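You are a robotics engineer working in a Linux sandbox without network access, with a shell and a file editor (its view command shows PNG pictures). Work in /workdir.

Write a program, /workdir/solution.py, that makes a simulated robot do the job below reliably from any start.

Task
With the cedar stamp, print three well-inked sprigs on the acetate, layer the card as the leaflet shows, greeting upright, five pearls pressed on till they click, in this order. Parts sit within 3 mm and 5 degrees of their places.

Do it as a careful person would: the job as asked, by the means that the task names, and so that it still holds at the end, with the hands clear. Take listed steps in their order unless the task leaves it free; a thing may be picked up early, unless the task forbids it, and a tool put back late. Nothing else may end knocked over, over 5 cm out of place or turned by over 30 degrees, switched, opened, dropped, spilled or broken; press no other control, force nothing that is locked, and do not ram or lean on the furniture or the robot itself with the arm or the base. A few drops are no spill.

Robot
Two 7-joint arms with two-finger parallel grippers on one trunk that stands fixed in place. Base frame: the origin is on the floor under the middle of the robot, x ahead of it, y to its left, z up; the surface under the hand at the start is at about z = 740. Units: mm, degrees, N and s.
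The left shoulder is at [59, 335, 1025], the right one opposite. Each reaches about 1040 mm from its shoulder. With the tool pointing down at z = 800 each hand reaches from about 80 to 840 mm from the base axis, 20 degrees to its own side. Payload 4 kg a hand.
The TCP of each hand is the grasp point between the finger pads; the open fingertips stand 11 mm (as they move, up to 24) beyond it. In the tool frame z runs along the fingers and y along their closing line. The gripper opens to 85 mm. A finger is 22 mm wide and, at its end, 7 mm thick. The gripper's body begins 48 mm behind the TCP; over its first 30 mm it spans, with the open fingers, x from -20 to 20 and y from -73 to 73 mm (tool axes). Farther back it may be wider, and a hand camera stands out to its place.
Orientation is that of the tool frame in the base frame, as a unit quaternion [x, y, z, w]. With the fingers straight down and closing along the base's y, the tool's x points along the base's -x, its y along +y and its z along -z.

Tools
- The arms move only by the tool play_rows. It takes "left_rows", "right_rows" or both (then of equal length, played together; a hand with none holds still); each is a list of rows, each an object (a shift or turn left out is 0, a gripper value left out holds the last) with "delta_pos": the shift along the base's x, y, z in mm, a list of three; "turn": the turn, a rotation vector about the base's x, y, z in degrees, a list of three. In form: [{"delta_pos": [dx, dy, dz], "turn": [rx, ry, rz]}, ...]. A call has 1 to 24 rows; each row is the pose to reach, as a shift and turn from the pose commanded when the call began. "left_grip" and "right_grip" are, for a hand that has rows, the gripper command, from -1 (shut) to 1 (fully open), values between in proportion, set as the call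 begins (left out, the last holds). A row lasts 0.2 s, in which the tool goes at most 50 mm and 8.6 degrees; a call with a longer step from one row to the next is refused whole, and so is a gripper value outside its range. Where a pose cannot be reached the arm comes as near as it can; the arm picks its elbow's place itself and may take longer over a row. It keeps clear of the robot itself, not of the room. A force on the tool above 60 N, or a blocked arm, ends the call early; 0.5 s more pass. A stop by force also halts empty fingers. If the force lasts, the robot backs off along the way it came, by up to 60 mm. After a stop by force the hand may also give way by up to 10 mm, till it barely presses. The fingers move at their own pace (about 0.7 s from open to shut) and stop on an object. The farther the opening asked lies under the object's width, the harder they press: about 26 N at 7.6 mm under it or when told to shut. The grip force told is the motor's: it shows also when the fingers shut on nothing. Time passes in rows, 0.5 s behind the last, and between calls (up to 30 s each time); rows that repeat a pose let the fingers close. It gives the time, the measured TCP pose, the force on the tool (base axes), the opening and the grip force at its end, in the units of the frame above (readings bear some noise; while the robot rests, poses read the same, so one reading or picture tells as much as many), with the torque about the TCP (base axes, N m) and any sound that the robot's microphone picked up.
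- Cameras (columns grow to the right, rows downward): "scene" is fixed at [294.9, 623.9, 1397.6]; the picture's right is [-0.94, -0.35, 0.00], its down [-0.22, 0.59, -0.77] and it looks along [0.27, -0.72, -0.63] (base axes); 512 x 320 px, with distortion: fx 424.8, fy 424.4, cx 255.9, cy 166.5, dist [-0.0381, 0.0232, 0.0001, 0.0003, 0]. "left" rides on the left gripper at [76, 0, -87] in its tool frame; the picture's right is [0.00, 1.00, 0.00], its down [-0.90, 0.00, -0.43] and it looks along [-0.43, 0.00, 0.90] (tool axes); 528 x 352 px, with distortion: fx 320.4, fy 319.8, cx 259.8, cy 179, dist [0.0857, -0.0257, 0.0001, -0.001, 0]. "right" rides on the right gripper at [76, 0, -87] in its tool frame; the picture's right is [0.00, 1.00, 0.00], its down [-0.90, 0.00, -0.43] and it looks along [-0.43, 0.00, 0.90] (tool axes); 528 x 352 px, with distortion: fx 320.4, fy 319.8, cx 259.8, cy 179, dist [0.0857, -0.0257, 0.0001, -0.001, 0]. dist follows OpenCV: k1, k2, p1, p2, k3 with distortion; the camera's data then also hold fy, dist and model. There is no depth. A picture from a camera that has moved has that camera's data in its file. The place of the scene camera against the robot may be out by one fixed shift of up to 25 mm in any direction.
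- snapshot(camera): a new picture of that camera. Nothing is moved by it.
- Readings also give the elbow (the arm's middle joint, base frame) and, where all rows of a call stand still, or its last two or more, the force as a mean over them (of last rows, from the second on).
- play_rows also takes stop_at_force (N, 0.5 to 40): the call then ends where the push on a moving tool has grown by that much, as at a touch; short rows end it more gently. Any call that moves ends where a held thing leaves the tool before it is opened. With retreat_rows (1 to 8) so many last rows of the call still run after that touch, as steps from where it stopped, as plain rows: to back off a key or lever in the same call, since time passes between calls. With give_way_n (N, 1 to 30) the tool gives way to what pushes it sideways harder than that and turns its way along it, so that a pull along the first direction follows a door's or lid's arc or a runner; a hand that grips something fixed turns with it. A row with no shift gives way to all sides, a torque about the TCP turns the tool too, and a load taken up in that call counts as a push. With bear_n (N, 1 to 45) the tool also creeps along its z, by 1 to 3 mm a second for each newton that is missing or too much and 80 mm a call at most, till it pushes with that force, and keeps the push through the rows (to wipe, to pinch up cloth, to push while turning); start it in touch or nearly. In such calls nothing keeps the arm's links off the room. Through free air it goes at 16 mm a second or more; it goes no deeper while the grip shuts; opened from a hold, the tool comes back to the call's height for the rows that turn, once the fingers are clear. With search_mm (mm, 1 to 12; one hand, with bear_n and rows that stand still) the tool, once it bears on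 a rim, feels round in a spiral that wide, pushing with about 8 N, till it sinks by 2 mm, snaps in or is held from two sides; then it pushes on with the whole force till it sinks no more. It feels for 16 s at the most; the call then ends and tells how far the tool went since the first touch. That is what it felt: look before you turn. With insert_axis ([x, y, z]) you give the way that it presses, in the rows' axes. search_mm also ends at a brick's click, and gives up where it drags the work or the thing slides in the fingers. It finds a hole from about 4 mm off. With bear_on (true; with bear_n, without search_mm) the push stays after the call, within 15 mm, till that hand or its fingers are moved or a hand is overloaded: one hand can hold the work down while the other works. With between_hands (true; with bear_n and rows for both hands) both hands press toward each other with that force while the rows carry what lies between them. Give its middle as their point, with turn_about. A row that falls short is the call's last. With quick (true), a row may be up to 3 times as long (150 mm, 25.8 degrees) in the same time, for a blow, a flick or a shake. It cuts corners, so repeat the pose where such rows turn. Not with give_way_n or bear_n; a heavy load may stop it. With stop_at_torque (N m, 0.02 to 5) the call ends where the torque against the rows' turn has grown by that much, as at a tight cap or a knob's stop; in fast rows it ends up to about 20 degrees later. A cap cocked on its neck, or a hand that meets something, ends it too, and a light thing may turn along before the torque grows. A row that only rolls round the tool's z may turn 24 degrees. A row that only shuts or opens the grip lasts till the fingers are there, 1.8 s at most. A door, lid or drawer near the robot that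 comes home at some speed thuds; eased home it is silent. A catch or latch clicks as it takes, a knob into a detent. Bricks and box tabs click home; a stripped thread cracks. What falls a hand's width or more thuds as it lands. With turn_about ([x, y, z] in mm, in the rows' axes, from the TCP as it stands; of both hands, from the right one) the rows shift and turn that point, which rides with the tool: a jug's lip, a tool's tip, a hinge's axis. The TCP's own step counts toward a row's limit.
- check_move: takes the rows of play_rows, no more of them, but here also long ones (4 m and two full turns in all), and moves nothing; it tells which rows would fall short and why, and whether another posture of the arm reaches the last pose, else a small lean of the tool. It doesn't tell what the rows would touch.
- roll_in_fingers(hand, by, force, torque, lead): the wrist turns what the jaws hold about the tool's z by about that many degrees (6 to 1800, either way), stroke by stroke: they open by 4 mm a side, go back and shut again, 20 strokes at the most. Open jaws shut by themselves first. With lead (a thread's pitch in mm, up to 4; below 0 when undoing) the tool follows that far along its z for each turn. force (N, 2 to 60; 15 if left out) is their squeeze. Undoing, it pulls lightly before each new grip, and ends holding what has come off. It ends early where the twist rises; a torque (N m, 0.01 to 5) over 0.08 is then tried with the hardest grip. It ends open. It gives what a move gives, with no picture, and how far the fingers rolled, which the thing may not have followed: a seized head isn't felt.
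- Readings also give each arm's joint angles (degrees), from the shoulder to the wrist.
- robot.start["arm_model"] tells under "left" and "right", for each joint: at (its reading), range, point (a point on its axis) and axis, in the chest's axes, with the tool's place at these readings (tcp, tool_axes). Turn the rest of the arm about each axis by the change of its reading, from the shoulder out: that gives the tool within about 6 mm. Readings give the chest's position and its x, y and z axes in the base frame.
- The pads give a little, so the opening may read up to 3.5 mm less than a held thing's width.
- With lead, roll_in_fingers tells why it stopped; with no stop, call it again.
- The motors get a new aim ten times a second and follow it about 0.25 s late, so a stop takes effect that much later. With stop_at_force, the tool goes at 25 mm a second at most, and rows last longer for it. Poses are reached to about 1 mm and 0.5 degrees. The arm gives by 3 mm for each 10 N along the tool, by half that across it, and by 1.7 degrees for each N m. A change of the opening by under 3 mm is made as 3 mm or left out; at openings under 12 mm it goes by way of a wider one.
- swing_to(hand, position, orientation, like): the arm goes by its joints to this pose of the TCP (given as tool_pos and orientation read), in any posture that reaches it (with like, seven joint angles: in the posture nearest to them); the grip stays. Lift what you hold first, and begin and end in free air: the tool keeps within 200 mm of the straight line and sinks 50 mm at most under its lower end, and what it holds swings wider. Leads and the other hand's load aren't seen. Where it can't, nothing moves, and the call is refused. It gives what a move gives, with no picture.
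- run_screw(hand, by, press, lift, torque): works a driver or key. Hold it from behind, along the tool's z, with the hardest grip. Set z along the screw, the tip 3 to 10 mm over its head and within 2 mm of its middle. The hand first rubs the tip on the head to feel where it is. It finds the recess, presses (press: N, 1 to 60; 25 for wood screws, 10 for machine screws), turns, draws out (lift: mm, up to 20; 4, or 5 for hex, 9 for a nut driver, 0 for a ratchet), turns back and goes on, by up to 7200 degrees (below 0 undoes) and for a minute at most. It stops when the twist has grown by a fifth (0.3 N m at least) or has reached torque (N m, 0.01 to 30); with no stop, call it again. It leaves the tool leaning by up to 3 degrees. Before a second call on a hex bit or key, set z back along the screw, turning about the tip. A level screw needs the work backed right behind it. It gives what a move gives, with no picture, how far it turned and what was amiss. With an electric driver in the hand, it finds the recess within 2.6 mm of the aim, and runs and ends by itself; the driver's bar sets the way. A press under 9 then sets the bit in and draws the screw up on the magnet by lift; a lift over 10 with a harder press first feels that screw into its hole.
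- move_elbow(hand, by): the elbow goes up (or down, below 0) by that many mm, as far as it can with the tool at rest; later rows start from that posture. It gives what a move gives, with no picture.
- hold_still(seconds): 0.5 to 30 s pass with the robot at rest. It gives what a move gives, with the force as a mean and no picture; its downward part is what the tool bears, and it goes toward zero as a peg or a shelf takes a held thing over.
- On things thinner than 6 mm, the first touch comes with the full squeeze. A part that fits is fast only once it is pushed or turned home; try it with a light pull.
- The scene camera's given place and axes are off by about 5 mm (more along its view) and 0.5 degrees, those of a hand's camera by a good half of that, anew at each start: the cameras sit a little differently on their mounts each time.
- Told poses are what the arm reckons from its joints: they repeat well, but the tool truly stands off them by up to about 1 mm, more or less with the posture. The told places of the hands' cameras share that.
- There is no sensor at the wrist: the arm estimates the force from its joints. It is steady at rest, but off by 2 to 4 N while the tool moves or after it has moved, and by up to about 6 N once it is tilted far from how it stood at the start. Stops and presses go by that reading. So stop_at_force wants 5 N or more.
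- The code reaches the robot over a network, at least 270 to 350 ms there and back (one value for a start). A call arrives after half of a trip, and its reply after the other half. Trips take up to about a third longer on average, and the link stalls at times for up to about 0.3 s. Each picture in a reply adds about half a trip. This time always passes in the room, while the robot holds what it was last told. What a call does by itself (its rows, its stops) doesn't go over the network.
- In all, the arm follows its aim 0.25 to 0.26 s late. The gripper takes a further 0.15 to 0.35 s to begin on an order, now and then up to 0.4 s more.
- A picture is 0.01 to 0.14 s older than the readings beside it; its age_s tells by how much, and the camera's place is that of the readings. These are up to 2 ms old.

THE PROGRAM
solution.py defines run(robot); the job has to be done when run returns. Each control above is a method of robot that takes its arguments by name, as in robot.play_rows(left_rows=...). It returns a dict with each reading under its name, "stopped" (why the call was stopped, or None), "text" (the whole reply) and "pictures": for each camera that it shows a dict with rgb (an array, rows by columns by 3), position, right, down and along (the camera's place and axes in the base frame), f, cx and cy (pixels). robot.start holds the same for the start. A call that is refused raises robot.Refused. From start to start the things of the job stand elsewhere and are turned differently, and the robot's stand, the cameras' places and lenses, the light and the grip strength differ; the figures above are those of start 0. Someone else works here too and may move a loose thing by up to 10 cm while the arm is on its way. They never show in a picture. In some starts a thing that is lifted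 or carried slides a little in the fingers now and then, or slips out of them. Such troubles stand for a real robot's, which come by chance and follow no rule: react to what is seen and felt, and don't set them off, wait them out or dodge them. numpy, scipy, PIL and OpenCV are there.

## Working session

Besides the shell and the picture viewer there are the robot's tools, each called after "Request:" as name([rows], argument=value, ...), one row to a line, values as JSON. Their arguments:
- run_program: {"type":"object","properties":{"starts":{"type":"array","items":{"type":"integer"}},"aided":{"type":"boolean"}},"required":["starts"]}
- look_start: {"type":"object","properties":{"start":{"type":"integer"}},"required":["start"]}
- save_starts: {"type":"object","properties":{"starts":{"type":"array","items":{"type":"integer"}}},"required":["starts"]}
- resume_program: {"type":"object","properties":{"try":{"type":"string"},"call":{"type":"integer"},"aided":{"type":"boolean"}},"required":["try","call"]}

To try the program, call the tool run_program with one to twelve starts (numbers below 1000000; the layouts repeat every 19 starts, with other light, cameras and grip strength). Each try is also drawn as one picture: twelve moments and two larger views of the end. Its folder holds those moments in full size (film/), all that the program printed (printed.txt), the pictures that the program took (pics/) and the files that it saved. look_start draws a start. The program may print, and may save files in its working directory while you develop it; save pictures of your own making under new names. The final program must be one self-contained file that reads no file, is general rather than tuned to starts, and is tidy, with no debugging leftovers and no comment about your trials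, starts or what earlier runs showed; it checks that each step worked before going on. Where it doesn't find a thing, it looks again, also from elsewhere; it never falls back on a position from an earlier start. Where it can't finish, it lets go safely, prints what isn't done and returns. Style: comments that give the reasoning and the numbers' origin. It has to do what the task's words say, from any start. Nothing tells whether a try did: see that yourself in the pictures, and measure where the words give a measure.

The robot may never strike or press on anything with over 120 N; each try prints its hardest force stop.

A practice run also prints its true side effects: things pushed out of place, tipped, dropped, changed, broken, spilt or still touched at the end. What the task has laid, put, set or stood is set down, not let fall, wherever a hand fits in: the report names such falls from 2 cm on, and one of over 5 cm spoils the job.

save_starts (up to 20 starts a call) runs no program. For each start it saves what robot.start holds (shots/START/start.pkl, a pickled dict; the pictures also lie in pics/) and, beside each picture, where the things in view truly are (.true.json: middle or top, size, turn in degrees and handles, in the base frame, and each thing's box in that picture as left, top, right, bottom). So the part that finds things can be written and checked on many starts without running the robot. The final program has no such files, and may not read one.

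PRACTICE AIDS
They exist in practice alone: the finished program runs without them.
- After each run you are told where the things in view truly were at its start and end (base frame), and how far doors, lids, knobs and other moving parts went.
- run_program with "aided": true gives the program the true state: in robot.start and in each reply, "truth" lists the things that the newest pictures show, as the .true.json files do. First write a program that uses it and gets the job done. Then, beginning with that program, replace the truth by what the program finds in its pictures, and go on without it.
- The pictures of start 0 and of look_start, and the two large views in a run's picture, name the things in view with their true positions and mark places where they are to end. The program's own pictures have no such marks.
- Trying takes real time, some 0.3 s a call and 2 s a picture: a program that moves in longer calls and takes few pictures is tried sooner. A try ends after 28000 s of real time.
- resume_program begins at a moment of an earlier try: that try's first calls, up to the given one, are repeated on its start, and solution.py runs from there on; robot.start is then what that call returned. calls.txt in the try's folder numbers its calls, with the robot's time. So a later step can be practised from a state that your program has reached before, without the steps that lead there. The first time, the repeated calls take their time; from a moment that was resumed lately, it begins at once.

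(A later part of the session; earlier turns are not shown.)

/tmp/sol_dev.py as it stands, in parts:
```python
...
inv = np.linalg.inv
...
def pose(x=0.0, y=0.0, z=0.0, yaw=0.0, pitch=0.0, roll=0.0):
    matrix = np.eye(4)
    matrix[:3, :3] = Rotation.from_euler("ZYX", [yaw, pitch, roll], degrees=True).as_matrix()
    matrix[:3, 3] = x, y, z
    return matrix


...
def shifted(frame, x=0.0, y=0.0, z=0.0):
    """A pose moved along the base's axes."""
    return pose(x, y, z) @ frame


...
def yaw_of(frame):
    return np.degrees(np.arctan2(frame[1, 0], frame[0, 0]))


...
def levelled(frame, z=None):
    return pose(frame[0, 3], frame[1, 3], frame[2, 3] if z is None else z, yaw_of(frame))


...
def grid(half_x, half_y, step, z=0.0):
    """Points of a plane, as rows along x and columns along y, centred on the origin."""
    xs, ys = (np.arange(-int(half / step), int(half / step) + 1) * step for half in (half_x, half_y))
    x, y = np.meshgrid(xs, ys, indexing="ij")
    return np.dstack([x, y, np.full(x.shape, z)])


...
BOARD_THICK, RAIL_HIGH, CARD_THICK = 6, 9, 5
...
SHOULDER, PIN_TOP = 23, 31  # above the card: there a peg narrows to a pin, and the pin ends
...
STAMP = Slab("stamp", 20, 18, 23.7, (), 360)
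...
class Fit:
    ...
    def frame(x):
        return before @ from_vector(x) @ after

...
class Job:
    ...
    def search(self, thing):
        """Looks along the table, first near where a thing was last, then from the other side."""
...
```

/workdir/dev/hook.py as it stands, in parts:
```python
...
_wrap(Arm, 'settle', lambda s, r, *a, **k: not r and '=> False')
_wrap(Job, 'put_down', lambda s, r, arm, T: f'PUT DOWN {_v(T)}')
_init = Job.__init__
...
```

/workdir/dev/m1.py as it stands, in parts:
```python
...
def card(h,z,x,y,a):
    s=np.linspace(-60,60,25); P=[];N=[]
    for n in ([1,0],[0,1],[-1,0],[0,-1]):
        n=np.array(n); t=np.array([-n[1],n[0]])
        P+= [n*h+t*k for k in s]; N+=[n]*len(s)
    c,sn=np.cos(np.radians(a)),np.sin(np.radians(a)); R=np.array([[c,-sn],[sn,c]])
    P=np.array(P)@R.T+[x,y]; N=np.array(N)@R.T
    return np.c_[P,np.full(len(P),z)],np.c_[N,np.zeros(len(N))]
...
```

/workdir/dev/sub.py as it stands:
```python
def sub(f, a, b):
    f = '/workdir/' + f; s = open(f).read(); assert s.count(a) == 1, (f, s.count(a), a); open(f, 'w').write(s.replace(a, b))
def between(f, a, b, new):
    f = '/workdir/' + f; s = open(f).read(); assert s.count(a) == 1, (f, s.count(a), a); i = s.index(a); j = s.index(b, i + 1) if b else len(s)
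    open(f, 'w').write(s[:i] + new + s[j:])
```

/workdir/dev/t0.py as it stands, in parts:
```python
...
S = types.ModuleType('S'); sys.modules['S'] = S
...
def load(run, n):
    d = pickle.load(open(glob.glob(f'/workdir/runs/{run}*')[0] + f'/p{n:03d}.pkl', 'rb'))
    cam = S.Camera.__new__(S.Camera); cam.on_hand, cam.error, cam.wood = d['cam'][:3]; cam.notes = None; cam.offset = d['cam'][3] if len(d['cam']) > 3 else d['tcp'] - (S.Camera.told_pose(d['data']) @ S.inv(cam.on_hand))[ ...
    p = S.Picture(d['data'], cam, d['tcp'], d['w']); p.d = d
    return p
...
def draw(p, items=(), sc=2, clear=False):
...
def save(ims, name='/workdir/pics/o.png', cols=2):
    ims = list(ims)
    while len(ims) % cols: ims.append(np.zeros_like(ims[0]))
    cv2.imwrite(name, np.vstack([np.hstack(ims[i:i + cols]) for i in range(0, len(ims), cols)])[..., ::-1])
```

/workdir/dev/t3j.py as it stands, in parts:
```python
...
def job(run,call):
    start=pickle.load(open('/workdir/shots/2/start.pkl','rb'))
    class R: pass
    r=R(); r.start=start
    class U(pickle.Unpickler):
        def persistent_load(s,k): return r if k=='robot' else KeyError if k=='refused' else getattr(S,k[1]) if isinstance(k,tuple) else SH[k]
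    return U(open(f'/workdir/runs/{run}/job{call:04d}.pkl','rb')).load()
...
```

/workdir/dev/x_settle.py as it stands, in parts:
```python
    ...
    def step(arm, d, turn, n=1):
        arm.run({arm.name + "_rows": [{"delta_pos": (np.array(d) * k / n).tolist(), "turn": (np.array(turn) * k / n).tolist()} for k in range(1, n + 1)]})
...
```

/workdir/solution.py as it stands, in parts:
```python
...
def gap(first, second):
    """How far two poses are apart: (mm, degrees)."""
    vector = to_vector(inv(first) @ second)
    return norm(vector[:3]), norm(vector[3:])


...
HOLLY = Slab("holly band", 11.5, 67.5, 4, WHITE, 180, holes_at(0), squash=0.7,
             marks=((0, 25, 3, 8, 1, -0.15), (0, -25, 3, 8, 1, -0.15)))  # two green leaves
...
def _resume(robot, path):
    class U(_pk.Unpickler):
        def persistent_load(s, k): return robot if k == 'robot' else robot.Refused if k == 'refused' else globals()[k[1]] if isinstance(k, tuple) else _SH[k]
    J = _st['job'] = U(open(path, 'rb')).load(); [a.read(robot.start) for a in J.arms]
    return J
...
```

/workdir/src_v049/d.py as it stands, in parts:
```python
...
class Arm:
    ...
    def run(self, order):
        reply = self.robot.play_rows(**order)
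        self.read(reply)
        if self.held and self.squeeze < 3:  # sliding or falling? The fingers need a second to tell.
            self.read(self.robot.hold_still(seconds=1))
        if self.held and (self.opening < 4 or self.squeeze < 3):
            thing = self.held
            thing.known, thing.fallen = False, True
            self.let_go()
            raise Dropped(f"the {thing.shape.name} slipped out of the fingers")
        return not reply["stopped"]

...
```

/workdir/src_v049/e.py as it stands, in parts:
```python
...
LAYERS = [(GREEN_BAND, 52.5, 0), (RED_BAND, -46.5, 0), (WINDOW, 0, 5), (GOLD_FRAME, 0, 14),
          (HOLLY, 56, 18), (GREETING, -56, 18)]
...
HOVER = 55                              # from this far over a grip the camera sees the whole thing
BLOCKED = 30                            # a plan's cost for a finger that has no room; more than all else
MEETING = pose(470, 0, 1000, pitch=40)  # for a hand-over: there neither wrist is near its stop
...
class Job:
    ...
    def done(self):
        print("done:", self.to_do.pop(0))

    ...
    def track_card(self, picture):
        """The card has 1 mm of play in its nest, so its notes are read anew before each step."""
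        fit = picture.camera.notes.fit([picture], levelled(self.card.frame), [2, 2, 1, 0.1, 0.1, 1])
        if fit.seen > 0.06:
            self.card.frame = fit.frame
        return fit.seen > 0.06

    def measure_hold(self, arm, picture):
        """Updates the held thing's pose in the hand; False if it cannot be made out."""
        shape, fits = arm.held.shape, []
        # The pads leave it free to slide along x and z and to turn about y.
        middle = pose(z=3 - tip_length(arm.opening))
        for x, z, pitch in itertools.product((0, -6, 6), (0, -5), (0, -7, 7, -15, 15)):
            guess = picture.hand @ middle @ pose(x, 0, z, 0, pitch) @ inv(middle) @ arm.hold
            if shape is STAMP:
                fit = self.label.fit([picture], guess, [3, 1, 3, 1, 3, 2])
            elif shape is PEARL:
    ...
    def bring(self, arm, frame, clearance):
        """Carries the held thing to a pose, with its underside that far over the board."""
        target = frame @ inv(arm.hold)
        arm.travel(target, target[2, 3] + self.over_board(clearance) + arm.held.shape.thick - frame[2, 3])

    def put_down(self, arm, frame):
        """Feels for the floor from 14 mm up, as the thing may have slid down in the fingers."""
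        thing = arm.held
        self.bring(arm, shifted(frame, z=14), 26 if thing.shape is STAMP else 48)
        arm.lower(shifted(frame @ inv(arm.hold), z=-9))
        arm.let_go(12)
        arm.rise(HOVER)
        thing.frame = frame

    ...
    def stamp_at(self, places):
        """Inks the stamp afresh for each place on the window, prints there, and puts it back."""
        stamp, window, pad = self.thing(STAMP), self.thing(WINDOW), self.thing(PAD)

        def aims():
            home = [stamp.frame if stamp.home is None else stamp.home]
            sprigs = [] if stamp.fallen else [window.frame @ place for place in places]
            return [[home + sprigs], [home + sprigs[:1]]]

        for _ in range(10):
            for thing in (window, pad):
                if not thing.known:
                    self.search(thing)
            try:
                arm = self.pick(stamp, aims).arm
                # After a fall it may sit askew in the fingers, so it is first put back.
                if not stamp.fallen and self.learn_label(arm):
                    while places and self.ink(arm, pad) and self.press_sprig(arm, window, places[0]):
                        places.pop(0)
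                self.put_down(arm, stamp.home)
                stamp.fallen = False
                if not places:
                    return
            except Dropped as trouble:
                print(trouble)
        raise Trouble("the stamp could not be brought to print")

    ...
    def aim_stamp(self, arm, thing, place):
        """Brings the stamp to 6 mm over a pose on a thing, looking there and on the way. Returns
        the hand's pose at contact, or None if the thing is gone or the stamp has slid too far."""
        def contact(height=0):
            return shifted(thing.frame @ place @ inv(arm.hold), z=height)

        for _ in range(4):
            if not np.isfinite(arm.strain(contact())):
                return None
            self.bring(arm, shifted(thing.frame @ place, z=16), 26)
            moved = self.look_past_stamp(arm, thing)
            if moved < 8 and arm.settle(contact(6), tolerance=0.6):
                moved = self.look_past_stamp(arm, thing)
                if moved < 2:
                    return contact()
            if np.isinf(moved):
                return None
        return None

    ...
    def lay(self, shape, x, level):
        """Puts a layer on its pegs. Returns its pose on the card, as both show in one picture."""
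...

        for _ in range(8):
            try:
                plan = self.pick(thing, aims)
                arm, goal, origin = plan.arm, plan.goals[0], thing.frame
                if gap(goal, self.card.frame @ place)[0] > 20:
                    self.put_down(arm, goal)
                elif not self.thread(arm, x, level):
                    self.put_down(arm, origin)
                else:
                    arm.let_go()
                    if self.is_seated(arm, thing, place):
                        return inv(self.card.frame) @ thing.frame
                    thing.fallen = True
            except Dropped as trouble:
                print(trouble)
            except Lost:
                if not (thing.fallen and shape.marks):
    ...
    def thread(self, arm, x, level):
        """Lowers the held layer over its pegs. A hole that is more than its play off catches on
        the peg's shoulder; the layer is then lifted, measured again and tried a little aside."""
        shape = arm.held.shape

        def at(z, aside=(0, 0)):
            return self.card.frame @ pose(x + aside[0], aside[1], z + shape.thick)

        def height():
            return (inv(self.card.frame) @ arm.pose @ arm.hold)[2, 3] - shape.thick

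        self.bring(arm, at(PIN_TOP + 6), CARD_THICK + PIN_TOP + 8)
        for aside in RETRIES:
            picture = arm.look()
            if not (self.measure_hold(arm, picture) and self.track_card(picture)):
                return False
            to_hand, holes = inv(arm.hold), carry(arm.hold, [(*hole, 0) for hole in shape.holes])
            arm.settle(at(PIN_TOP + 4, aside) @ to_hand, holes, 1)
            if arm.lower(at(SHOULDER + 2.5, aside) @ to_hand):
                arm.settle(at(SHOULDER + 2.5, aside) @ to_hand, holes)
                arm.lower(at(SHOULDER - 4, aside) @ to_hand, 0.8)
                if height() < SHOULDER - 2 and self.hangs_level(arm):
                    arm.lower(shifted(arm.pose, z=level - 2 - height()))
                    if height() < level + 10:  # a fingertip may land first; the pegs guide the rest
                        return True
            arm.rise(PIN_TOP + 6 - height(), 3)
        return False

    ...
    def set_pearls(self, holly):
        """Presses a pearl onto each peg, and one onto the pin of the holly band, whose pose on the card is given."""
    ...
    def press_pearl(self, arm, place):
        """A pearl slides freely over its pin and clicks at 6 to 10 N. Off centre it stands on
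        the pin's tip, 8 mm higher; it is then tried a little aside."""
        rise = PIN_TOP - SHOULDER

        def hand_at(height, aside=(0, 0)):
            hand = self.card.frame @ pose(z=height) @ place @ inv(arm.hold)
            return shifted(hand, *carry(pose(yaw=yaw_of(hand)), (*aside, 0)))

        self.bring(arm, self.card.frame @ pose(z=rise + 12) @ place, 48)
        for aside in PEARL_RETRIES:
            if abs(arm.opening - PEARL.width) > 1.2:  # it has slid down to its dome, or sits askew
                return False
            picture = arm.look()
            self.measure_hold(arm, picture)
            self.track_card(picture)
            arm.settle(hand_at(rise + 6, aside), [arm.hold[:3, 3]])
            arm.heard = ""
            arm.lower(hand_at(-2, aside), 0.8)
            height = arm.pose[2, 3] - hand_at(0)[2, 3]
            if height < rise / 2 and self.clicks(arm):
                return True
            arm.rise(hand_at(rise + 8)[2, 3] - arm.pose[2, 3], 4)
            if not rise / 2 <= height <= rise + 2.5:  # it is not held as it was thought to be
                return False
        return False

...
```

```bash
cd /workdir; grep -E "^\[(22[0-9]|23[0-9]|24[0-9]) " runs/028_start8/dev.log | cut -c1-230 | tail -42; grep -E "^\[(21[0-9]|22[0-1]) " runs/028_start4/dev.log | cut -c1-230 | tail -22; grep -l "measure_hold.*False" runs/0[2-4]*/dev.log | wc -l;  grep -H "measure_hold.*False" runs/0[2-4]*/dev.log | cut -c1-220
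```

```text
[222 t420]   . r 11  [450.9, -409.1, 999.0] F [0.4, 0.2, -0.3] w 56.4 0.0 J7 102.6 
[223 t424]   . l 13 {'left_grip': 1.0} [620.6, 11.4, 926.4] F [-1.4, -0.3, -0.3] w 84.8 0.1 J7 55.6 
[224 t424] look 35 left
[224 t424] spot red band True [592.16 -35.39 755.89   0.21   0.52  -0.18] m0.98 s0.66 TRUE [592.0, -35.0, 753.0] y0.0 t0 z[751.0, 756.0]
[224 t424] search SEARCHED red band
[224 t424] plan red band left [ -0.   -19.55  16.7   90.    -4.     0.  ]
[225 t426]   . l 4 {'left_grip': 0.2705882352941176} [591.9, -54.8, 827.1] F [-0.9, 1.2, -0.4] w 54.0 0.1 J7 48.1 
[226 t426] look 36 left
[226 t426] spot red band True [591.8  -34.71 755.28   0.19   0.14   0.13] m1.00 s1.00 TRUE [592.0, -35.0, 753.0] y0.0 t0 z[751.0, 756.0]
[227 t428]   . l 3  [592.2, -55.5, 800.3] F [-4.1, 2.2, 18.6] w 55.2 5.2 J7 47.5 
[228 t428] look 37 left
[228 t428] look_closer red band True [591.88 -34.68 754.96   0.22   0.     0.  ] m0.99 s1.00 TRUE [592.0, -35.0, 753.0] y0.0 t0 z[751.0, 756.0]
[229 t431]   . l 2  [594.0, -54.9, 773.4] F [2.5, -3.6, 2.5] w 55.5 0.1 J7 46.1 
[230 t432]   . l 1  [590.8, -54.9, 780.9] F [4.1, -3.2, -2.0] w 55.2 0.1 J7 47.1 
[231 t433]   . l 1  [589.7, -54.2, 782.8] F [1.8, -4.1, -1.8] w 55.2 0.0 J7 47.0 
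[232 t435]   . l 1  [593.0, -54.0, 783.1] F [1.0, -3.5, -0.3] w 54.5 0.0 J7 47.2 
[233 t436]   . l 1  [593.2, -54.0, 783.1] F [1.1, -3.5, -0.1] w 54.5 0.2 J7 47.2 
[234 t437]   . l 1  [592.9, -54.1, 782.9] F [1.7, -2.8, -0.3] w 54.0 0.0 J7 47.1 
[235 t439]   . l 8 {'stop_at_force': 6} [592.2, -54.2, 780.9] F [0.3, -1.4, 0.0] w 54.5 0.1 J7 46.7 ["stopped in row 5 (left hand): the force on the tool changed by as much as was asked; the commanded pose now lies on the row's li
[236 t441]   . l 4  [592.0, -52.4, 835.4] F [-0.1, 0.6, -1.0] w 54.5 0.0 J7 47.5 
[236 t441] plan red band left [-0.   -3.1  16.54 90.   -8.    0.  ]
[237 t442]   . l 1 {'left_grip': 0.2705882352941176} [591.4, -38.5, 826.6] F [-0.2, 0.1, 1.7] w 54.5 0.0 J7 47.4 
[238 t442] look 38 left
[238 t442] spot red band True [582.72 -31.53 760.22  -6.7    0.9   -1.43] m0.97 s1.00 TRUE [583.0, -32.0, 758.0] y-7.0 t2 z[754.0, 763.0]
[238 t442] plan red band left [ 0.    0.   16.75 90.    0.    0.  ]
[239 t444]   . l 2 {'left_grip': 0.2705882352941176} [582.7, -30.7, 831.7] F [0.4, 0.9, 0.0] w 54.5 0.0 J7 56.0 
[240 t444] look 39 left
[240 t444] spot red band True [582.46 -31.62 759.95  -6.67   1.49  -1.08] m0.99 s1.00 TRUE [583.0, -32.0, 758.0] y-7.0 t2 z[754.0, 763.0]
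[241 t447]   . l 3  [583.4, -31.4, 793.3] F [-0.2, -0.8, -0.5] w 54.5 0.1 J7 56.4 
[242 t447] look 40 left
[242 t447] look_closer red band True [582.49 -31.63 760.04  -6.68   1.5   -1.24] m0.94 s1.00 TRUE [583.0, -32.0, 758.0] y-7.0 t2 z[754.0, 763.0]
[243 t448]   . l 1  [583.3, -31.7, 788.4] F [0.7, -0.1, 1.2] w 54.5 0.0 J7 56.4 
[244 t451]   . l 8 {'stop_at_force': 6} [583.4, -31.1, 776.0] F [0.1, 0.1, 0.6] w 54.5 0.1 J7 56.4 
[245 t452]   . l 1 {'left_grip': -0.13039802747446294} [583.3, -31.0, 777.5] F [0.3, -0.8, 2.5] w 42.0 17.1 J7 56.1 
[246 t454]   . l 3  [582.9, -31.0, 788.3] F [0.4, 1.2, -1.6] w 42.0 16.6 J7 56.1 
[246 t454] pick red band left hold [ -0.33   0.38 -17.48 -90.01   0.36   0.04] sq 16.6
[247 t455]   . l 1  [582.1, -30.6, 812.0] F [0.3, 0.7, -0.9] w 42.0 16.8 J7 56.2 
[248 t456]   . l 2  [573.8, 9.1, 812.9] F [0.7, -0.2, -0.9] w 42.0 16.6 J7 50.7 
[249 t456] look 41 left
[249 t456] measure_hold red band True [ -0.34  -0.02 -17.79 -89.43   0.86   1.  ] m0.95 s0.63 n140 at [574.04   8.35 795.19   0.61] TRUE [574.0, 9.0, 792.0] y0.0 t2 z[788.0, 797.0]
[249 t456] track_card False [619.95   9.03 750.96  -0.17   0.01  -0.  ] m0.00 s0.00 TRUE [613.0, 7.0, 767.0] y-5.0 t2 z[746.0, 789.0]
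[249 t456] thread => False
[210 t392]   . r 5  [574.4, -73.7, 813.0] F [-1.2, -0.5, -1.0] w 42.0 13.4 J7 59.3 
[211 t392] look 34 right
[211 t392] measure_hold red band True [ 18.07  -0.31 -16.86  89.78  -0.16   0.19] m0.97 s0.51 n133 at [573.8  -91.19 796.05  -0.29] TRUE [574.0, -90.0, 794.0] y0.0 t1 z[791.0, 797.0]
[211 t392] track_card True [620.87 -91.8  751.18  -0.08   0.01  -0.  ] m0.44 s0.32 TRUE [621.0, -90.0, 764.0] y0.0 t0 z[746.0, 782.0]
[212 t394]   . r 1  [574.1, -73.1, 807.8] F [-2.1, 0.2, -0.7] w 42.0 13.7 J7 59.5 
[213 t395]   . r 1  [574.4, -73.8, 807.6] F [-2.1, -0.4, -1.1] w 42.0 13.2 J7 60.2 
[214 t398]   . r 10 {'stop_at_force': 6} [574.8, -73.3, 798.4] F [-0.3, -0.3, -0.5] w 42.0 14.1 J7 59.7 
[215 t399]   . r 1  [574.6, -73.3, 798.3] F [-0.9, -0.8, -0.5] w 42.0 13.8 J7 59.1 
[216 t400]   . r 1  [574.7, -73.3, 798.4] F [-0.9, -0.8, -0.6] w 42.0 13.3 J7 59.1 
[217 t402]   . r 9 {'stop_at_force': 6} [575.2, -73.3, 793.7] F [-1.2, -0.2, 2.0] w 42.0 14.0 J7 59.8 
[218 t402] look 35 right
[218 t402] measure_hold red band True [ 17.79  -0.32 -16.47  89.72   0.42  -0.17] m0.96 s0.51 n134 at [575.16 -91.33 777.58   0.16] TRUE [575.0, -90.0, 776.0] y0.0 t1 z[772.0, 779.0]
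[218 t402] hangs_level => True
[219 t408]   . r 22 {'stop_at_force': 6} [574.8, -74.1, 778.3] F [-1.4, -0.5, -0.7] w 42.0 13.5 J7 59.8 ["stopped in row 20 (right hand): the force on the tool changed by as much as was asked; the commanded pose now lies on the ro
[220 t411]   . r 11  [574.8, -73.1, 809.5] F [-0.3, 2.5, -2.7] w 42.0 14.0 J7 60.1 
[221 t411] look 36 right
[221 t411] measure_hold red band True [ 16.9   -0.19 -14.25  89.52   2.32  -7.25] m0.84 s0.50 n135 at [575.07 -90.12 795.14   0.12] TRUE [575.0, -90.0, 794.0] y1.0 t7 z[782.0, 806.0]
[221 t411] track_card False [620.87 -91.8  751.18  -0.08   0.01  -0.  ] m0.00 s0.00 TRUE [620.0, -91.0, 780.0] y-1.0 t14 z[747.0, 814.0]
[221 t411] thread => False
2
runs/023_start3/dev.log:[116 t241] measure_hold stamp False [  -0.21    0.25  -12.22 -178.85   -0.28   -0.32] m0.00 s0.00 n92 at [562.07 438.34 795.34  -0.13] TRUE [561.0, 439.0, 794.0] y89.0 t1 z[782.0, 807.0]
runs/049_start58/dev.log:[249 t468] measure_hold acetate window False [  0.5  -57.39 -16.63 -89.83  -0.24  -0.08] m0.20 s0.47 n169 at [621.3  -91.29 796.29  -0.09] TRUE [619.0, -87.0, 777.0] y3.0 t14 z[756.0, 797.0]
```

```bash
cd /workdir/dev; cat > t61.py <<'E'
import re,glob,numpy as np
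np.set_printoptions(suppress=True, precision=1, linewidth=200)
rows=[];n=0
for f in sorted(glob.glob('/workdir/runs/0[2-4]*/dev.log')):
    last=None
    for l in open(f):
        m=re.search(r'\] pick (.*?) (left|right) .*?hold \[(.*?)\]',l)
        if m: last=(m[1],np.array(m[3].split(),float)); continue
        m=re.search(r'^\[(\d+).*measure_hold (.*?) (True|False) \[(.*?)\].*?(TRUE.*)?$',l)
        if m and last and m[2]==last[0] and m[2]!='stamp':
            h=np.array(m[4].split(),float); d=h-last[1]; n+=1
            if abs(d[:3]).max()>2 or abs(d[4:]).max()>3.5: print(f.split('/')[3],m[1],m[2],m[3],d,m[5])
            last=None
print(n)
E
python t61.py
```

```text
020_start9 321 holly band True [ 1.8 -0.5 -4.6  0.3 -0.1  1.5] TRUE [676.0, -89.0, 796.0] y0.0 t0 z[790.0, 802.0]
020_start9 419 pearl True [ 5.5  0.5 -4.7  0.5 -6.1  3.6] TRUE [676.0, -92.0, 796.0] y90.0 t1 z[788.0, 804.0]
026_start17 219 acetate window True [-0.4 -0.3 -5.7 -0.4  1.3  0.9] TRUE [620.0, -90.0, 787.0] y0.0 t2 z[780.0, 794.0]
030_start10 299 holly band True [-0.3 -0.3 -4.9  0.3  0.4 -0.5] TRUE [676.0, -40.0, 793.0] y0.0 t2 z[785.0, 801.0]
032_start24 232 acetate window True [-0.6 -0.7 -2.  -0.3 -1.6 -2.8] TRUE [621.0, 60.0, 786.0] y0.0 t2 z[780.0, 793.0]
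045_start43 92 green band True [ 0.2 -0.3  0.3  1.1 -3.9  1.5] TRUE [674.0, 57.0, 793.0] y-1.0 t5 z[787.0, 798.0]
045_start46 216 gold frame True [-0.8  0.6 -1.9 -0.1  2.1  4.3] TRUE [621.0, 9.0, 789.0] y-1.0 t4 z[780.0, 798.0]
049_start58 303 acetate window True [ 4.  -0.5 -3.1  1.8  2.8  2.4] TRUE [618.0, -87.0, 786.0] y2.0 t5 z[773.0, 799.0]
655
```

```bash
cd /workdir; for d in runs/0[2-4]*; do if [ -f $d/dev.log ] && ! grep -q "FORCED" $d/dev.log && grep -q "calibrate_on_card" $d/dev.log; then echo $d; fi; done > /tmp/nat.txt; wc -l /tmp/nat.txt; for d in $(cat /tmp/nat.txt); do grep -H "slipped" $d/printed.txt; done | sed 's/runs\///; s/\/printed.txt:the//; s/slipped out of the fingers//' | sort -k2 | awk '{printf "%s; ", $0} END {print ""}'; for d in $(cat /tmp/nat.txt); do grep -h "\] pick " $d/dev.log; done | awk '{print $4}' | sort | uniq -c
```

```text
52 /tmp/nat.txt
049_start58 acetate window ; 049_start58 acetate window ; 032_start26 gold frame ; 020_start6 green band ; 037_start36 green band ; 037_start36 green band ; 032_start22 greeting band ; 020_start6 pearl ; 032_start29 pearl ; 037_start34 pearl ; 037_start38 pearl ; 049_start53 pearl ; 025_start10 stamp ; 032_start25 stamp ; 032_start29 stamp ; 037_start36 stamp ; 
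     53 acetate
     48 gold
     50 green
     46 greeting
     47 holly
    239 pearl
     47 red
     61 stamp
```

```bash
cd /workdir; cat dev/sub.py; cd dev; python - <<'E'
from sub import *
sub('e', '''        """The card has 1 mm of play in its nest, so its notes are read anew before each step."""
        fit = picture.camera.notes.fit([picture], levelled(self.card.frame), [2, 2, 1, 0.1, 0.1, 1])
        if fit.seen > 0.06:
            self.card.frame = fit.frame
        return fit.seen > 0.06
''', '''        """The card has 1 mm of play in its nest, so its notes are read anew before each step.
        If they show further off, the board has been nudged, and all on it has gone along."""
        expected = levelled(self.card.frame)
        for x, y, _ in sorted(grid(28, 28, 4).reshape(-1, 3), key=norm):
            fit = picture.camera.notes.fit([picture], shifted(expected, x, y), [2, 2, 1, 0.1, 0.1, 1])
            if fit.seen > 0.06 and fit.match > 0.25:  # one stave matches up to a fifth of the next
                if x or y:
                    nudge = levelled(fit.frame, expected[2, 3]) @ inv(expected)
                    self.board = nudge @ self.board
                    for thing in self.things:
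                        thing.frame = nudge @ thing.frame
                self.card.frame = fit.frame
                return True
        return False
''')
sub('e', '''    def put_down(self, arm, frame):
        """Feels for the floor from 14 mm up, as the thing may have slid down in the fingers."""
        thing = arm.held
        self.bring(arm, shifted(frame, z=14), 26 if thing.shape is STAMP else 48)
''', '''    def put_down(self, arm, frame, clearance=OVER_PEGS):
        """Feels for the floor from 14 mm up, as the thing may have slid down in the fingers."""
        thing = arm.held
        self.bring(arm, shifted(frame, z=14), clearance)
''')
sub('e', 'self.put_down(arm, stamp.home)', 'self.put_down(arm, stamp.home, OVER_PARTS)')
sub('e', 'self.bring(arm, shifted(thing.frame @ place, z=16), 26)', 'self.bring(arm, shifted(thing.frame @ place, z=16), OVER_PARTS)')
sub('e', 'self.bring(arm, at(PIN_TOP + 6), CARD_THICK + PIN_TOP + 8)', 'self.bring(arm, at(PIN_TOP + 6), OVER_PEGS)')
sub('e', 'self.bring(arm, self.card.frame @ pose(z=rise + 12) @ place, 48)', 'self.bring(arm, self.card.frame @ pose(z=rise + 12) @ place, OVER_PEGS)')
sub('e', '''                    self.put_down(arm, origin)
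''', '''                    self.put_down(arm, origin, OVER_PEGS + 30)  # a frame that has tipped hangs that much lower
''')
sub('e', '''BLOCKED = 30 ''', '''OVER_PARTS, OVER_PEGS = 26, 54          # carrying heights over the board; they allow for a slide of 6 mm
BLOCKED = 30 ''')
E
cd ..; ./build.sh dev; grep -n "OVER_P" src/e.py; cat dev/x_res.py
```

```text
def sub(f, a, b):
    f = '/workdir/' + f; s = open(f).read(); assert s.count(a) == 1, (f, s.count(a), a); open(f, 'w').write(s.replace(a, b))
def between(f, a, b, new):
    f = '/workdir/' + f; s = open(f).read(); assert s.count(a) == 1, (f, s.count(a), a); i = s.index(a); j = s.index(b, i + 1) if b else len(s)
    open(f, 'w').write(s[:i] + new + s[j:])
1838 solution.py
def _run(robot):
    J = _resume(robot, '/workdir/runs/RUN/jobCALL.pkl'); _st['calls'] = int('CALL')
    t = [t for t in J.things if t.fallen and not t.known][0]
    try: J.lay(*[l for l in LAYERS if l[0] is t.shape][0]); print('laid', t.shape.name)
    except Trouble as e: print('FAILED', e); J.give_up()Traceback (most recent call last):
  File "<stdin>", line 2, in <module>
  File "/workdir/dev/sub.py", line 2, in sub
    f = '/workdir/' + f; s = open(f).read(); assert s.count(a) == 1, (f, s.count(a), a); open(f, 'w').write(s.replace(a, b))
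                             ~~~~^^^
FileNotFoundError: [Errno 2] No such file or directory: '/workdir/e'
```

```bash
cd /workdir/dev; python - <<'E'
from sub import *
e='src/e.py'
sub(e, '''        """The card has 1 mm of play in its nest, so its notes are read anew before each step."""
        fit = picture.camera.notes.fit([picture], levelled(self.card.frame), [2, 2, 1, 0.1, 0.1, 1])
        if fit.seen > 0.06:
            self.card.frame = fit.frame
        return fit.seen > 0.06
''', '''        """The card has 1 mm of play in its nest, so its notes are read anew before each step.
        If they show further off, the board has been nudged, and all on it has gone along."""
        expected = levelled(self.card.frame)
        for x, y, _ in sorted(grid(28, 28, 4).reshape(-1, 3), key=norm):
            fit = picture.camera.notes.fit([picture], shifted(expected, x, y), [2, 2, 1, 0.1, 0.1, 1])
            if fit.seen > 0.06 and fit.match > 0.25:  # one stave matches up to a fifth of the next
                if x or y:
                    nudge = levelled(fit.frame, expected[2, 3]) @ inv(expected)
                    self.board = nudge @ self.board
                    for thing in self.things:
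                        thing.frame = nudge @ thing.frame
                self.card.frame = fit.frame
                return True
        return False
''')
sub(e, '''    def put_down(self, arm, frame):
        """Feels for the floor from 14 mm up, as the thing may have slid down in the fingers."""
        thing = arm.held
        self.bring(arm, shifted(frame, z=14), 26 if thing.shape is STAMP else 48)
''', '''    def put_down(self, arm, frame, clearance=OVER_PEGS):
        """Feels for the floor from 14 mm up, as the thing may have slid down in the fingers."""
        thing = arm.held
        self.bring(arm, shifted(frame, z=14), clearance)
''')
sub(e, 'self.put_down(arm, stamp.home)', 'self.put_down(arm, stamp.home, OVER_PARTS)')
sub(e, 'self.bring(arm, shifted(thing.frame @ place, z=16), 26)', 'self.bring(arm, shifted(thing.frame @ place, z=16), OVER_PARTS)')
sub(e, 'self.bring(arm, at(PIN_TOP + 6), CARD_THICK + PIN_TOP + 8)', 'self.bring(arm, at(PIN_TOP + 6), OVER_PEGS)')
sub(e, 'self.bring(arm, self.card.frame @ pose(z=rise + 12) @ place, 48)', 'self.bring(arm, self.card.frame @ pose(z=rise + 12) @ place, OVER_PEGS)')
sub(e, '''                    self.put_down(arm, origin)
''', '''                    self.put_down(arm, origin, OVER_PEGS + 30)  # a frame that has tipped hangs that much lower
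''')
sub(e, '''BLOCKED = 30 ''', '''OVER_PARTS, OVER_PEGS = 26, 52          # carrying heights over the board; they allow for a slide of 6 mm
BLOCKED = 30 ''')
E
cd ..; ./build.sh dev; grep -n "OVER_P" src/e.py
cat >> solution.py <<'E'

def _run(robot):
    J = _resume(robot, '/workdir/runs/049_start58/job0337.pkl'); _st['calls'] = 337
    J.to_do = J.to_do
    seats = {}
    for shape, x, level in LAYERS[2:]:
        seats[shape] = J.lay(shape, x, level); J.done()
    J.set_pearls(seats[HOLLY]); J.done()
E
```

```text
1848 solution.py
24:OVER_PARTS, OVER_PEGS = 26, 52          # carrying heights over the board; they allow for a slide of 6 mm
498:    def put_down(self, arm, frame, clearance=OVER_PEGS):
549:                self.put_down(arm, stamp.home, OVER_PARTS)
575:            self.bring(arm, shifted(thing.frame @ place, z=16), OVER_PARTS)
649:                    self.put_down(arm, origin, OVER_PEGS + 30)  # a frame that has tipped hangs that much lower
706:        self.bring(arm, at(PIN_TOP + 6), OVER_PEGS)
799:        self.bring(arm, self.card.frame @ pose(z=rise + 12) @ place, OVER_PEGS)
```

Request:
resume_program(try="049_start58", call=337, aided=true)

```text
start 58: the program crashed; ended at 696 s after 28 calls; force stops 0; side effects: none; picture: runs/051_start58/film.png
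truly, at the start (base frame, mm): cedar stamp middle [670.0, 165.0, 758.0], turned -90.0 degrees; framed acetate window middle [540.0, 110.0, 750.0], turned -90.0 degrees; red ribbon band middle [660.0, -290.0, 757.0], turned -90.0 degrees; green spacer band middle [738.0, -290.0, 757.0], turned -90.0 degrees; gold card frame middle [540.0, -290.0, 757.0], turned -90.0 degrees; cream greeting band middle [495.0, -90.0, 757.0], turned -90.0 degrees; white holly band middle [742.0, -90.0, 761.0], turned -90.0 degrees; large red pearl middle [740.0, 40.0, 754.0], turned -90.0 degrees; large red pearl middle [675.0, 40.0, 754.0], turned -90.0 degrees; large red pearl middle [740.0, 98.0, 754.0], turned -90.0 degrees; large red pearl middle [675.0, 98.0, 754.0], turned -90.0 degrees; large red pearl middle [699.0, 294.0, 748.0], turned -145.0 degrees; green ink pad middle [565.0, 290.0, 748.0], turned -90.0 degrees; music paper card back middle [620.0, -90.0, 764.0], turned -90.0 degrees; card project board middle [620.0, -90.0, 755.0], turned -90.0 degrees; red napkin middle [564.0, -545.0, 757.0], its own corners [[629.0, -448.0, 745.0], [587.0, -514.0, 740.0], [487.0, -640.0, 741.0], [609.0, -533.0, 778.0]], 28% lying open
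truly, at the end (base frame, mm): cedar stamp middle [694.0, 151.0, 758.0], turned -90.0 degrees; framed acetate window middle [632.0, -135.0, 777.0], turned -97.0 degrees; red ribbon band middle [596.0, -104.0, 753.0], turned -90.0 degrees; green spacer band middle [696.0, -105.0, 753.0], turned -91.0 degrees; gold card frame middle [559.0, -302.0, 757.0], turned -91.0 degrees; cream greeting band middle [516.0, -101.0, 757.0], turned -91.0 degrees; white holly band middle [763.0, -104.0, 761.0], turned -91.0 degrees; large red pearl middle [763.0, 26.0, 754.0], turned -90.0 degrees; large red pearl middle [698.0, 27.0, 754.0], turned -91.0 degrees; large red pearl middle [763.0, 84.0, 754.0], turned -90.0 degrees; large red pearl middle [698.0, 85.0, 754.0], turned -90.0 degrees; large red pearl middle [699.0, 294.0, 748.0], turned -145.0 degrees; music paper card back middle [643.0, -104.0, 764.0], turned -91.0 degrees; card project board middle [642.0, -103.0, 755.0], turned -91.0 degrees; card leaflet middle [915.0, -98.0, 873.0], turned -91.0 degrees; green ink pad middle [566.0, 290.0, 748.0], turned -90.0 degrees
Traceback (most recent call last):
  File "solution.py", line 1845, in run
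    try: _run(_R(robot))
         ~~~~^^^^^^^^^^^
  File "solution.py", line 1855, in _run
    seats[shape] = J.lay(shape, x, level); J.done()
                   ~~~~~^^^^^^^^^^^^^^^^^
  File "solution.py", line 1560, in lay
    self.put_down(arm, origin, OVER_PEGS + 30)  # a frame that has tipped hangs that much lower
    ~~~~~~~~~~~~~^^^^^^^^^^^^^^^^^^^^^^^^^^^^^
  File "solution.py", line 1781, in f
    r = g(s, *a, **k); m = after(s, r, *a, **k)
                           ~~~~~^^^^^^^^^^^^^^^
TypeError: <lambda>() takes 4 positional arguments but 5 were given
```

```bash
cd /workdir; sed -i "s/lambda s, r, arm, T: f'PUT DOWN/lambda s, r, arm, T, *a: f'PUT DOWN/" dev/hook.py; cut -c1-230 runs/051_start58/dev.log | head -50; grep -E "measure_hold acet|left the tool|pick acet" runs/049_start58/dev.log | cut -c1-220
```

```text
[338 t627]   . l 2  [485.7, 112.5, 846.6] F [2.3, -1.0, -0.1] w 29.2 0.0 J7 59.4 
[339 t629]   . l 5 {'left_grip': 1.0} [620.3, 129.7, 925.9] F [0.4, -1.1, -0.7] w 84.6 0.0 J7 68.3 
[340 t629] look 1 left
[341 t631]   . l 4 {'left_grip': 1.0} [619.5, 19.0, 926.1] F [0.5, -1.0, -2.1] w 84.6 0.1 J7 59.3 
[342 t631] look 2 left
[343 t635]   . l 7 {'left_grip': 1.0} [620.0, 240.1, 925.7] F [0.6, -0.3, -0.8] w 84.6 0.2 J7 78.9 
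[344 t635] look 3 left
[345 t637]   . l 6  [449.9, 409.4, 999.9] F [1.4, -2.1, -0.3] w 84.6 0.2 J7 100.5 
[346 t641]   . r 11 {'right_grip': 1.0} [618.7, -91.9, 926.9] F [-0.1, 1.3, -0.7] w 85.0 0.1 J7 63.1 
[347 t641] look 4 right
[347 t641] spot acetate window True [ 631.69 -134.89  779.99   -7.34   13.85   -0.08] m1.00 s1.00 TRUE [631.0, -135.0, 777.0] y-7.0 t14 z[756.0, 797.0]
[347 t641] search SEARCHED acetate window
[348 t647]   . r 14 {'right_grip': -0.24117647058823533} [629.5, -192.4, 852.4] F [-0.5, 0.2, 0.8] w 32.4 0.0 J7 -12.8 
[349 t647] look 5 right
[349 t647] spot acetate window True [ 632.3  -134.32  780.02   -7.36   14.     -0.29] m0.99 s0.88 TRUE [631.0, -135.0, 777.0] y-7.0 t14 z[756.0, 797.0]
[350 t651]   . r 12 {'stop_at_force': 6} [629.0, -190.7, 816.8] F [-1.9, -0.4, -0.1] w 32.4 0.0 J7 -12.4 
[351 t651] look 6 right
[351 t651] look_closer acetate window True [ 632.26 -134.28  779.88   -7.35   14.02   -0.28] m0.99 s0.78 TRUE [631.0, -135.0, 777.0] y-7.0 t14 z[756.0, 797.0]
[352 t653]   . r 2 {'stop_at_force': 6} [628.7, -191.8, 811.7] F [-0.7, 0.2, 1.5] w 32.4 0.0 J7 -12.6 
[353 t656]   . r 10 {'stop_at_force': 6} [629.4, -191.8, 796.7] F [-0.8, -1.5, 1.5] w 32.4 0.1 J7 -12.5 
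[354 t657]   . r 1 {'right_grip': -0.663840830449827} [629.4, -191.8, 797.0] F [-0.7, -1.5, 1.3] w 20.3 21.1 J7 -12.5 
[354 t657] close_on => True
[355 t659]   . r 3  [629.3, -191.7, 808.6] F [-0.6, -1.0, -0.1] w 20.3 21.0 J7 -12.7 
[355 t659] pick acetate window right cost 0.5 open 32.25 hold [   0.25  -57.59  -17.14 -179.88   -0.34    0.28] sq 21.0 goal [619.8  -90.49 764.67  -0.28  -0.    -0.01]
[356 t660]   . r 1  [629.1, -191.5, 824.8] F [0.1, 1.1, 1.3] w 20.3 21.2 J7 -12.9 
[357 t662]   . r 3  [620.6, -148.9, 822.9] F [-1.9, 1.6, -2.2] w 20.3 21.1 J7 -11.3 
[358 t664]   . r 1  [619.3, -147.2, 815.5] F [-2.2, 1.4, -1.4] w 20.3 20.5 J7 -11.4 
[359 t664] look 7 right
[359 t664] measure_hold acetate window True [  0.29 -57.4  -16.7  179.98  -0.13   0.55] m0.99 s0.45 n4 at [619.84 -89.93 798.35  -0.53] TRUE [620.0, -90.0, 795.0] y0.0 t1 z[790.0, 800.0]
[359 t664] track_card False [619.8  -90.49 750.67  -0.28  -0.    -0.01] m0.00 s0.00 TRUE [643.0, -104.0, 764.0] y-1.0 t0 z[746.0, 782.0]
[359 t664] thread => False
[360 t686]   . r 2  [619.4, -147.7, 854.2] F [0.0, 1.3, -0.8] w 20.3 20.5 J7 -11.9 
[361 t687]   . r 3  [629.6, -190.4, 853.5] F [0.0, -0.4, -0.9] w 20.3 20.8 J7 -13.4 
[362 t688]   . r 2  [629.3, -192.5, 811.2] F [-0.4, 1.3, 0.4] w 20.3 20.7 J7 -12.7 
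[363 t693]   . r 22 {'stop_at_force': 6} [629.3, -191.4, 797.1] F [-1.5, 0.5, 1.6] w 20.3 20.5 J7 -12.9 ["stopped in row 19 (right hand): the force on the tool changed by as much as was asked; the commanded pose now lies on the ro
[364 t694]   . r 1 {'right_grip': -0.2400000000000001} [629.3, -191.4, 797.1] F [-1.1, 0.3, 0.8] w 32.8 0.0 J7 -13.0 
[365 t696]   . r 4  [629.1, -191.7, 852.3] F [-0.4, 0.3, -0.3] w 32.8 0.1 J7 -13.8 
[365 t696] Traceback (most recent call last):
  File "solution.py", line 1845, in run
    try: _run(_R(robot))
         ~~~~^^^^^^^^^^^
  File "solution.py", line 1855, in _run
    seats[shape] = J.lay(shape, x, level); J.done()
                   ~~~~~^^^^^^^^^^^^^^^^^
  File "solution.py", line 1560, in lay
    self.put_down(arm, origin, OVER_PEGS + 30)  # a frame that has tipped hangs that much lower
    ~~~~~~~~~~~~~^^^^^^^^^^^^^^^^^^^^^^^^^^^^^
  File "solution.py", line 1781, in f
    r = g(s, *a, **k); m = after(s, r, *a, **k)
                           ~~~~~^^^^^^^^^^^^^^^
[245 t464] pick acetate window left cost 0.0 open 32.25 hold [  0.5  -57.39 -16.63 -89.83  -0.24  -0.08] sq 20.8 goal [619.8  -90.49 764.67  -0.28  -0.    -0.01]
[249 t468] measure_hold acetate window False [  0.5  -57.39 -16.63 -89.83  -0.24  -0.08] m0.20 s0.47 n169 at [621.3  -91.29 796.29  -0.09] TRUE [619.0, -87.0, 777.0] y3.0 t14 z[756.0, 797.0]
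[263 t497] pick acetate window left cost 0.0 open 32.25 hold [  0.05 -57.32 -17.65 -89.99   0.     0.  ] sq 20.9 goal [619.8  -90.49 764.67  -0.28  -0.    -0.01]
[267 t501] measure_hold acetate window True [ -0.11 -57.56 -17.59 -90.03  -0.    -0.12] m0.99 s0.34 n172 at [620.8  -90.54 797.63  -0.21] TRUE [620.0, -91.0, 793.0] y0.0 t0 z[788.0, 798.0]
[281 t527] pick acetate window left cost 0.0 open 32.25 hold [ -0.16 -57.55 -17.8  -90.07   0.24  -0.41] sq 21.1 goal [619.8  -90.49 764.67  -0.28  -0.    -0.01]
[285 t532] measure_hold acetate window True [ -1.1  -57.54 -19.11 -89.95   1.34  -2.37] m0.82 s0.39 n175 at [620.25 -90.18 794.89  -0.01] TRUE [620.0, -89.0, 788.0] y0.0 t1 z[783.0, 793.0]
[299 t558] pick acetate window left cost 0.0 open 32.25 hold [  0.33 -57.15 -16.75 -90.46  -0.24  -0.08] sq 21.1 goal [619.8  -90.49 764.67  -0.28  -0.    -0.01]
[303 t563] measure_hold acetate window True [  4.35 -57.61 -19.9  -88.66   2.52   2.33] m0.87 s0.32 n199 at [619.28 -86.6  794.88   1.74] TRUE [618.0, -87.0, 786.0] y2.0 t5 z[773.0, 799.0]
[317 t589] pick acetate window left cost 0.0 open 32.25 hold [  0.27 -56.88 -17.74 -90.06   0.     0.16] sq 20.5 goal [619.8  -90.49 764.67  -0.28  -0.    -0.01]
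[321 t594] measure_hold acetate window True [  0.39 -57.57 -17.31 -90.11  -0.32   0.24] m0.99 s0.34 n202 at [621.3  -90.19 797.74  -0.06] TRUE [621.0, -90.0, 794.0] y0.0 t0 z[789.0, 798.0]
[349 t643] pick acetate window left cost 0.0 open 32.25 hold [ -0.08 -57.11 -17.29 -89.96   0.16   0.16] sq 20.9 goal [619.8  -90.49 764.67  -0.28  -0.    -0.01]
[353 t648] measure_hold acetate window True [ -0.26 -57.57 -16.98 -89.94   0.09   0.12] m0.97 s0.34 n208 at [620.1  -91.38 798.06  -0.49] TRUE [619.0, -92.0, 794.0] y0.0 t0 z[789.0, 798.0]
[368 t675] pick acetate window left cost 0.0 open 32.25 hold [  0.74 -57.75 -17.33 -89.96  -0.24   0.08] sq 21.0 goal [619.8  -90.49 764.67  -0.28  -0.    -0.01]
[372 t680] measure_hold acetate window True [  0.55 -57.53 -16.39 -90.04  -1.09   0.02] m0.99 s0.33 n211 at [620.01 -91.06 798.19  -0.28] TRUE [619.0, -91.0, 793.0] y0.0 t0 z[789.0, 798.0]
[374 t684]   . l 7  [488.4, 103.3, 819.4] F [1.0, 0.0, -1.1] w 12.1 0.0 J7 60.9 ['stopped in row 7 (left hand): the held thing left the tool; the commanded pose is now the measured one']
```

```bash
cd /workdir/dev; cat > t62.py <<'E'
from t3j import *
J=job('049_start58',337)
p=load('051_start58',7); notes=J.arms[1].camera.notes
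exp=S.levelled(p.d['card']); res=[]
for x,y,_ in S.grid(28,28,4).reshape(-1,3):
    f=notes.fit([p],S.shifted(exp,x,y),[2,2,1,.1,.1,1])
    res.append((f.seen,f.match,*(f.frame[:2,3]-exp[:2,3]),S.yaw_of(f.frame),x,y))
res=np.array(res); print(res[np.argsort(-res[:,0])[:8]])
save([draw(p,[],2,True)],cols=1)
E
python t62.py
```

```text
[[  0.17   0.18  22.95 -13.25  -0.89  24.   -16.  ]
 [  0.16   0.17  22.91 -13.21  -0.91  24.   -12.  ]
 [  0.06   0.09 -27.61 -12.08  -0.88 -28.   -12.  ]
 [  0.04   0.06 -24.94 -13.16  -0.3  -24.   -16.  ]
 [  0.03   0.04 -25.05 -13.86   0.75 -24.   -12.  ]
 [  0.     0.   -28.    -8.    -0.28 -28.    -8.  ]
 [  0.     0.   -28.   -16.    -0.28 -28.   -16.  ]
 [  0.     0.   -28.   -28.    -0.28 -28.   -28.  ]]
```

View /workdir/pics/o.png

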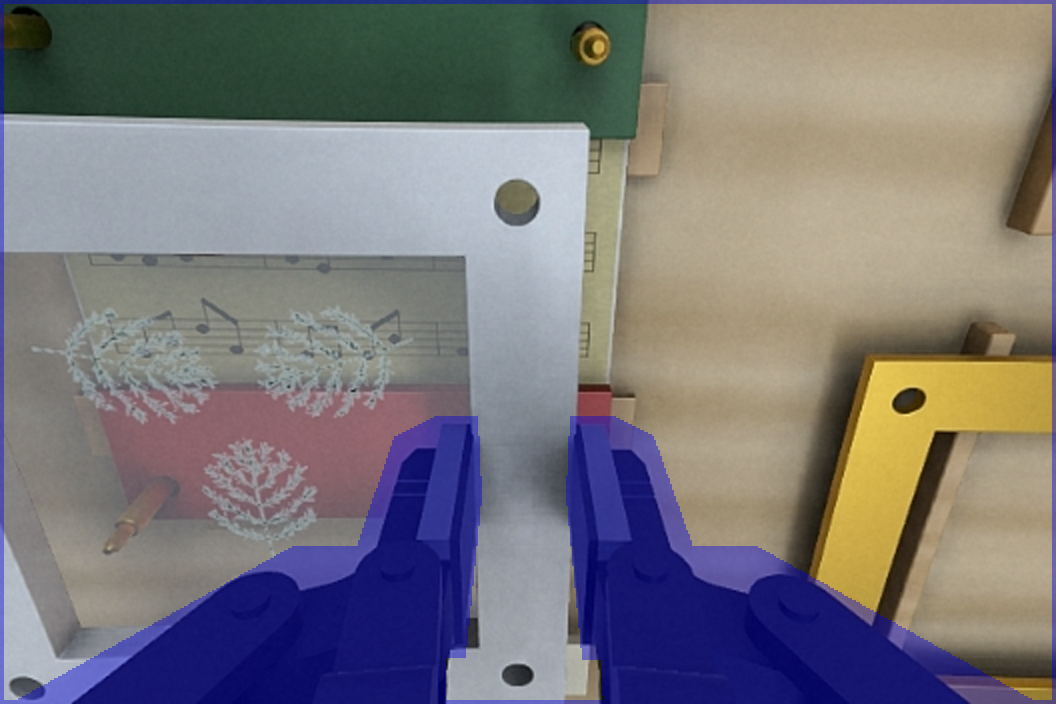

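```bash
cd /workdir/dev; python - <<'E'
from sub import *
e='src/e.py'
between(e, '''        expected = levelled(self.card.frame)
        for x, y, _ in sorted(grid(28''', '''    def measure_hold''', '''        expected, fits = levelled(self.card.frame), []
        for x, y, _ in sorted(grid(28, 28, 4).reshape(-1, 3), key=norm):
            fits.append(picture.camera.notes.fit([picture], shifted(expected, x, y), [2, 2, 1, 0.1, 0.1, 1]))
            if fits[-1].match > 0.25:  # one stave matches only a fifth of the next
                break
        fit = max(fits, key=lambda fit: fit.seen)
        if fit.seen <= 0.06:
            return False
        if gap(expected, fit.frame)[0] > 4:
            nudge = levelled(fit.frame, expected[2, 3]) @ inv(expected)
            self.board = nudge @ self.board
            for thing in self.things:
                thing.frame = nudge @ thing.frame
        self.card.frame = fit.frame
        return True

''')
E
cd ..; ./build.sh dev; 
cat >> solution.py <<'E'

def _run(robot):
    J = _resume(robot, '/workdir/runs/049_start58/job0337.pkl'); _st['calls'] = 337
    seats = {}
    for shape, x, level in LAYERS[2:]:
        seats[shape] = J.lay(shape, x, level); J.done()
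    J.set_pearls(seats[HOLLY]); J.done()
E
```

```text
1851 solution.py
```

Request:
resume_program(try="049_start58", call=337, aided=true)

```text
start 58: the program ran to its end; ended at 1103 s after 249 calls; force stops 0; side effects: none; picture: runs/052_start58/film.png
truly, at the start (base frame, mm): cedar stamp middle [670.0, 165.0, 758.0], turned -90.0 degrees; framed acetate window middle [540.0, 110.0, 750.0], turned -90.0 degrees; red ribbon band middle [660.0, -290.0, 757.0], turned -90.0 degrees; green spacer band middle [738.0, -290.0, 757.0], turned -90.0 degrees; gold card frame middle [540.0, -290.0, 757.0], turned -90.0 degrees; cream greeting band middle [495.0, -90.0, 757.0], turned -90.0 degrees; white holly band middle [742.0, -90.0, 761.0], turned -90.0 degrees; large red pearl middle [740.0, 40.0, 754.0], turned -90.0 degrees; large red pearl middle [675.0, 40.0, 754.0], turned -90.0 degrees; large red pearl middle [740.0, 98.0, 754.0], turned -90.0 degrees; large red pearl middle [675.0, 98.0, 754.0], turned -90.0 degrees; large red pearl middle [699.0, 294.0, 748.0], turned -145.0 degrees; green ink pad middle [565.0, 290.0, 748.0], turned -90.0 degrees; music paper card back middle [620.0, -90.0, 764.0], turned -90.0 degrees; card project board middle [620.0, -90.0, 755.0], turned -90.0 degrees; red napkin middle [564.0, -545.0, 757.0], its own corners [[629.0, -448.0, 745.0], [587.0, -514.0, 740.0], [487.0, -640.0, 741.0], [609.0, -533.0, 778.0]], 28% lying open
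truly, at the end (base frame, mm): cedar stamp middle [694.0, 151.0, 758.0], turned -90.0 degrees; framed acetate window middle [643.0, -104.0, 760.0], turned -91.0 degrees; red ribbon band middle [596.0, -104.0, 753.0], turned -90.0 degrees; green spacer band middle [696.0, -105.0, 753.0], turned -91.0 degrees; gold card frame middle [643.0, -104.0, 767.0], turned -91.0 degrees; cream greeting band middle [588.0, -103.0, 771.0], turned -91.0 degrees; white holly band middle [700.0, -104.0, 775.0], turned -91.0 degrees; large red pearl middle [588.0, -47.0, 782.0], turned -120.0 degrees; large red pearl middle [698.0, -161.0, 782.0], turned -1.0 degrees; large red pearl middle [586.0, -159.0, 782.0], turned -92.0 degrees; large red pearl middle [700.0, -104.0, 781.0], turned -15.0 degrees; large red pearl middle [700.0, -49.0, 782.0], turned -146.0 degrees; music paper card back middle [643.0, -104.0, 764.0], turned -91.0 degrees; card project board middle [642.0, -103.0, 755.0], turned -91.0 degrees; card leaflet middle [915.0, -98.0, 873.0], turned -91.0 degrees; green ink pad middle [566.0, 290.0, 748.0], turned -90.0 degrees
done: the acetate window
done: the gold frame
done: the holly band
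done: the greeting band
the pearl slipped out of the fingers
done: the pearls
```

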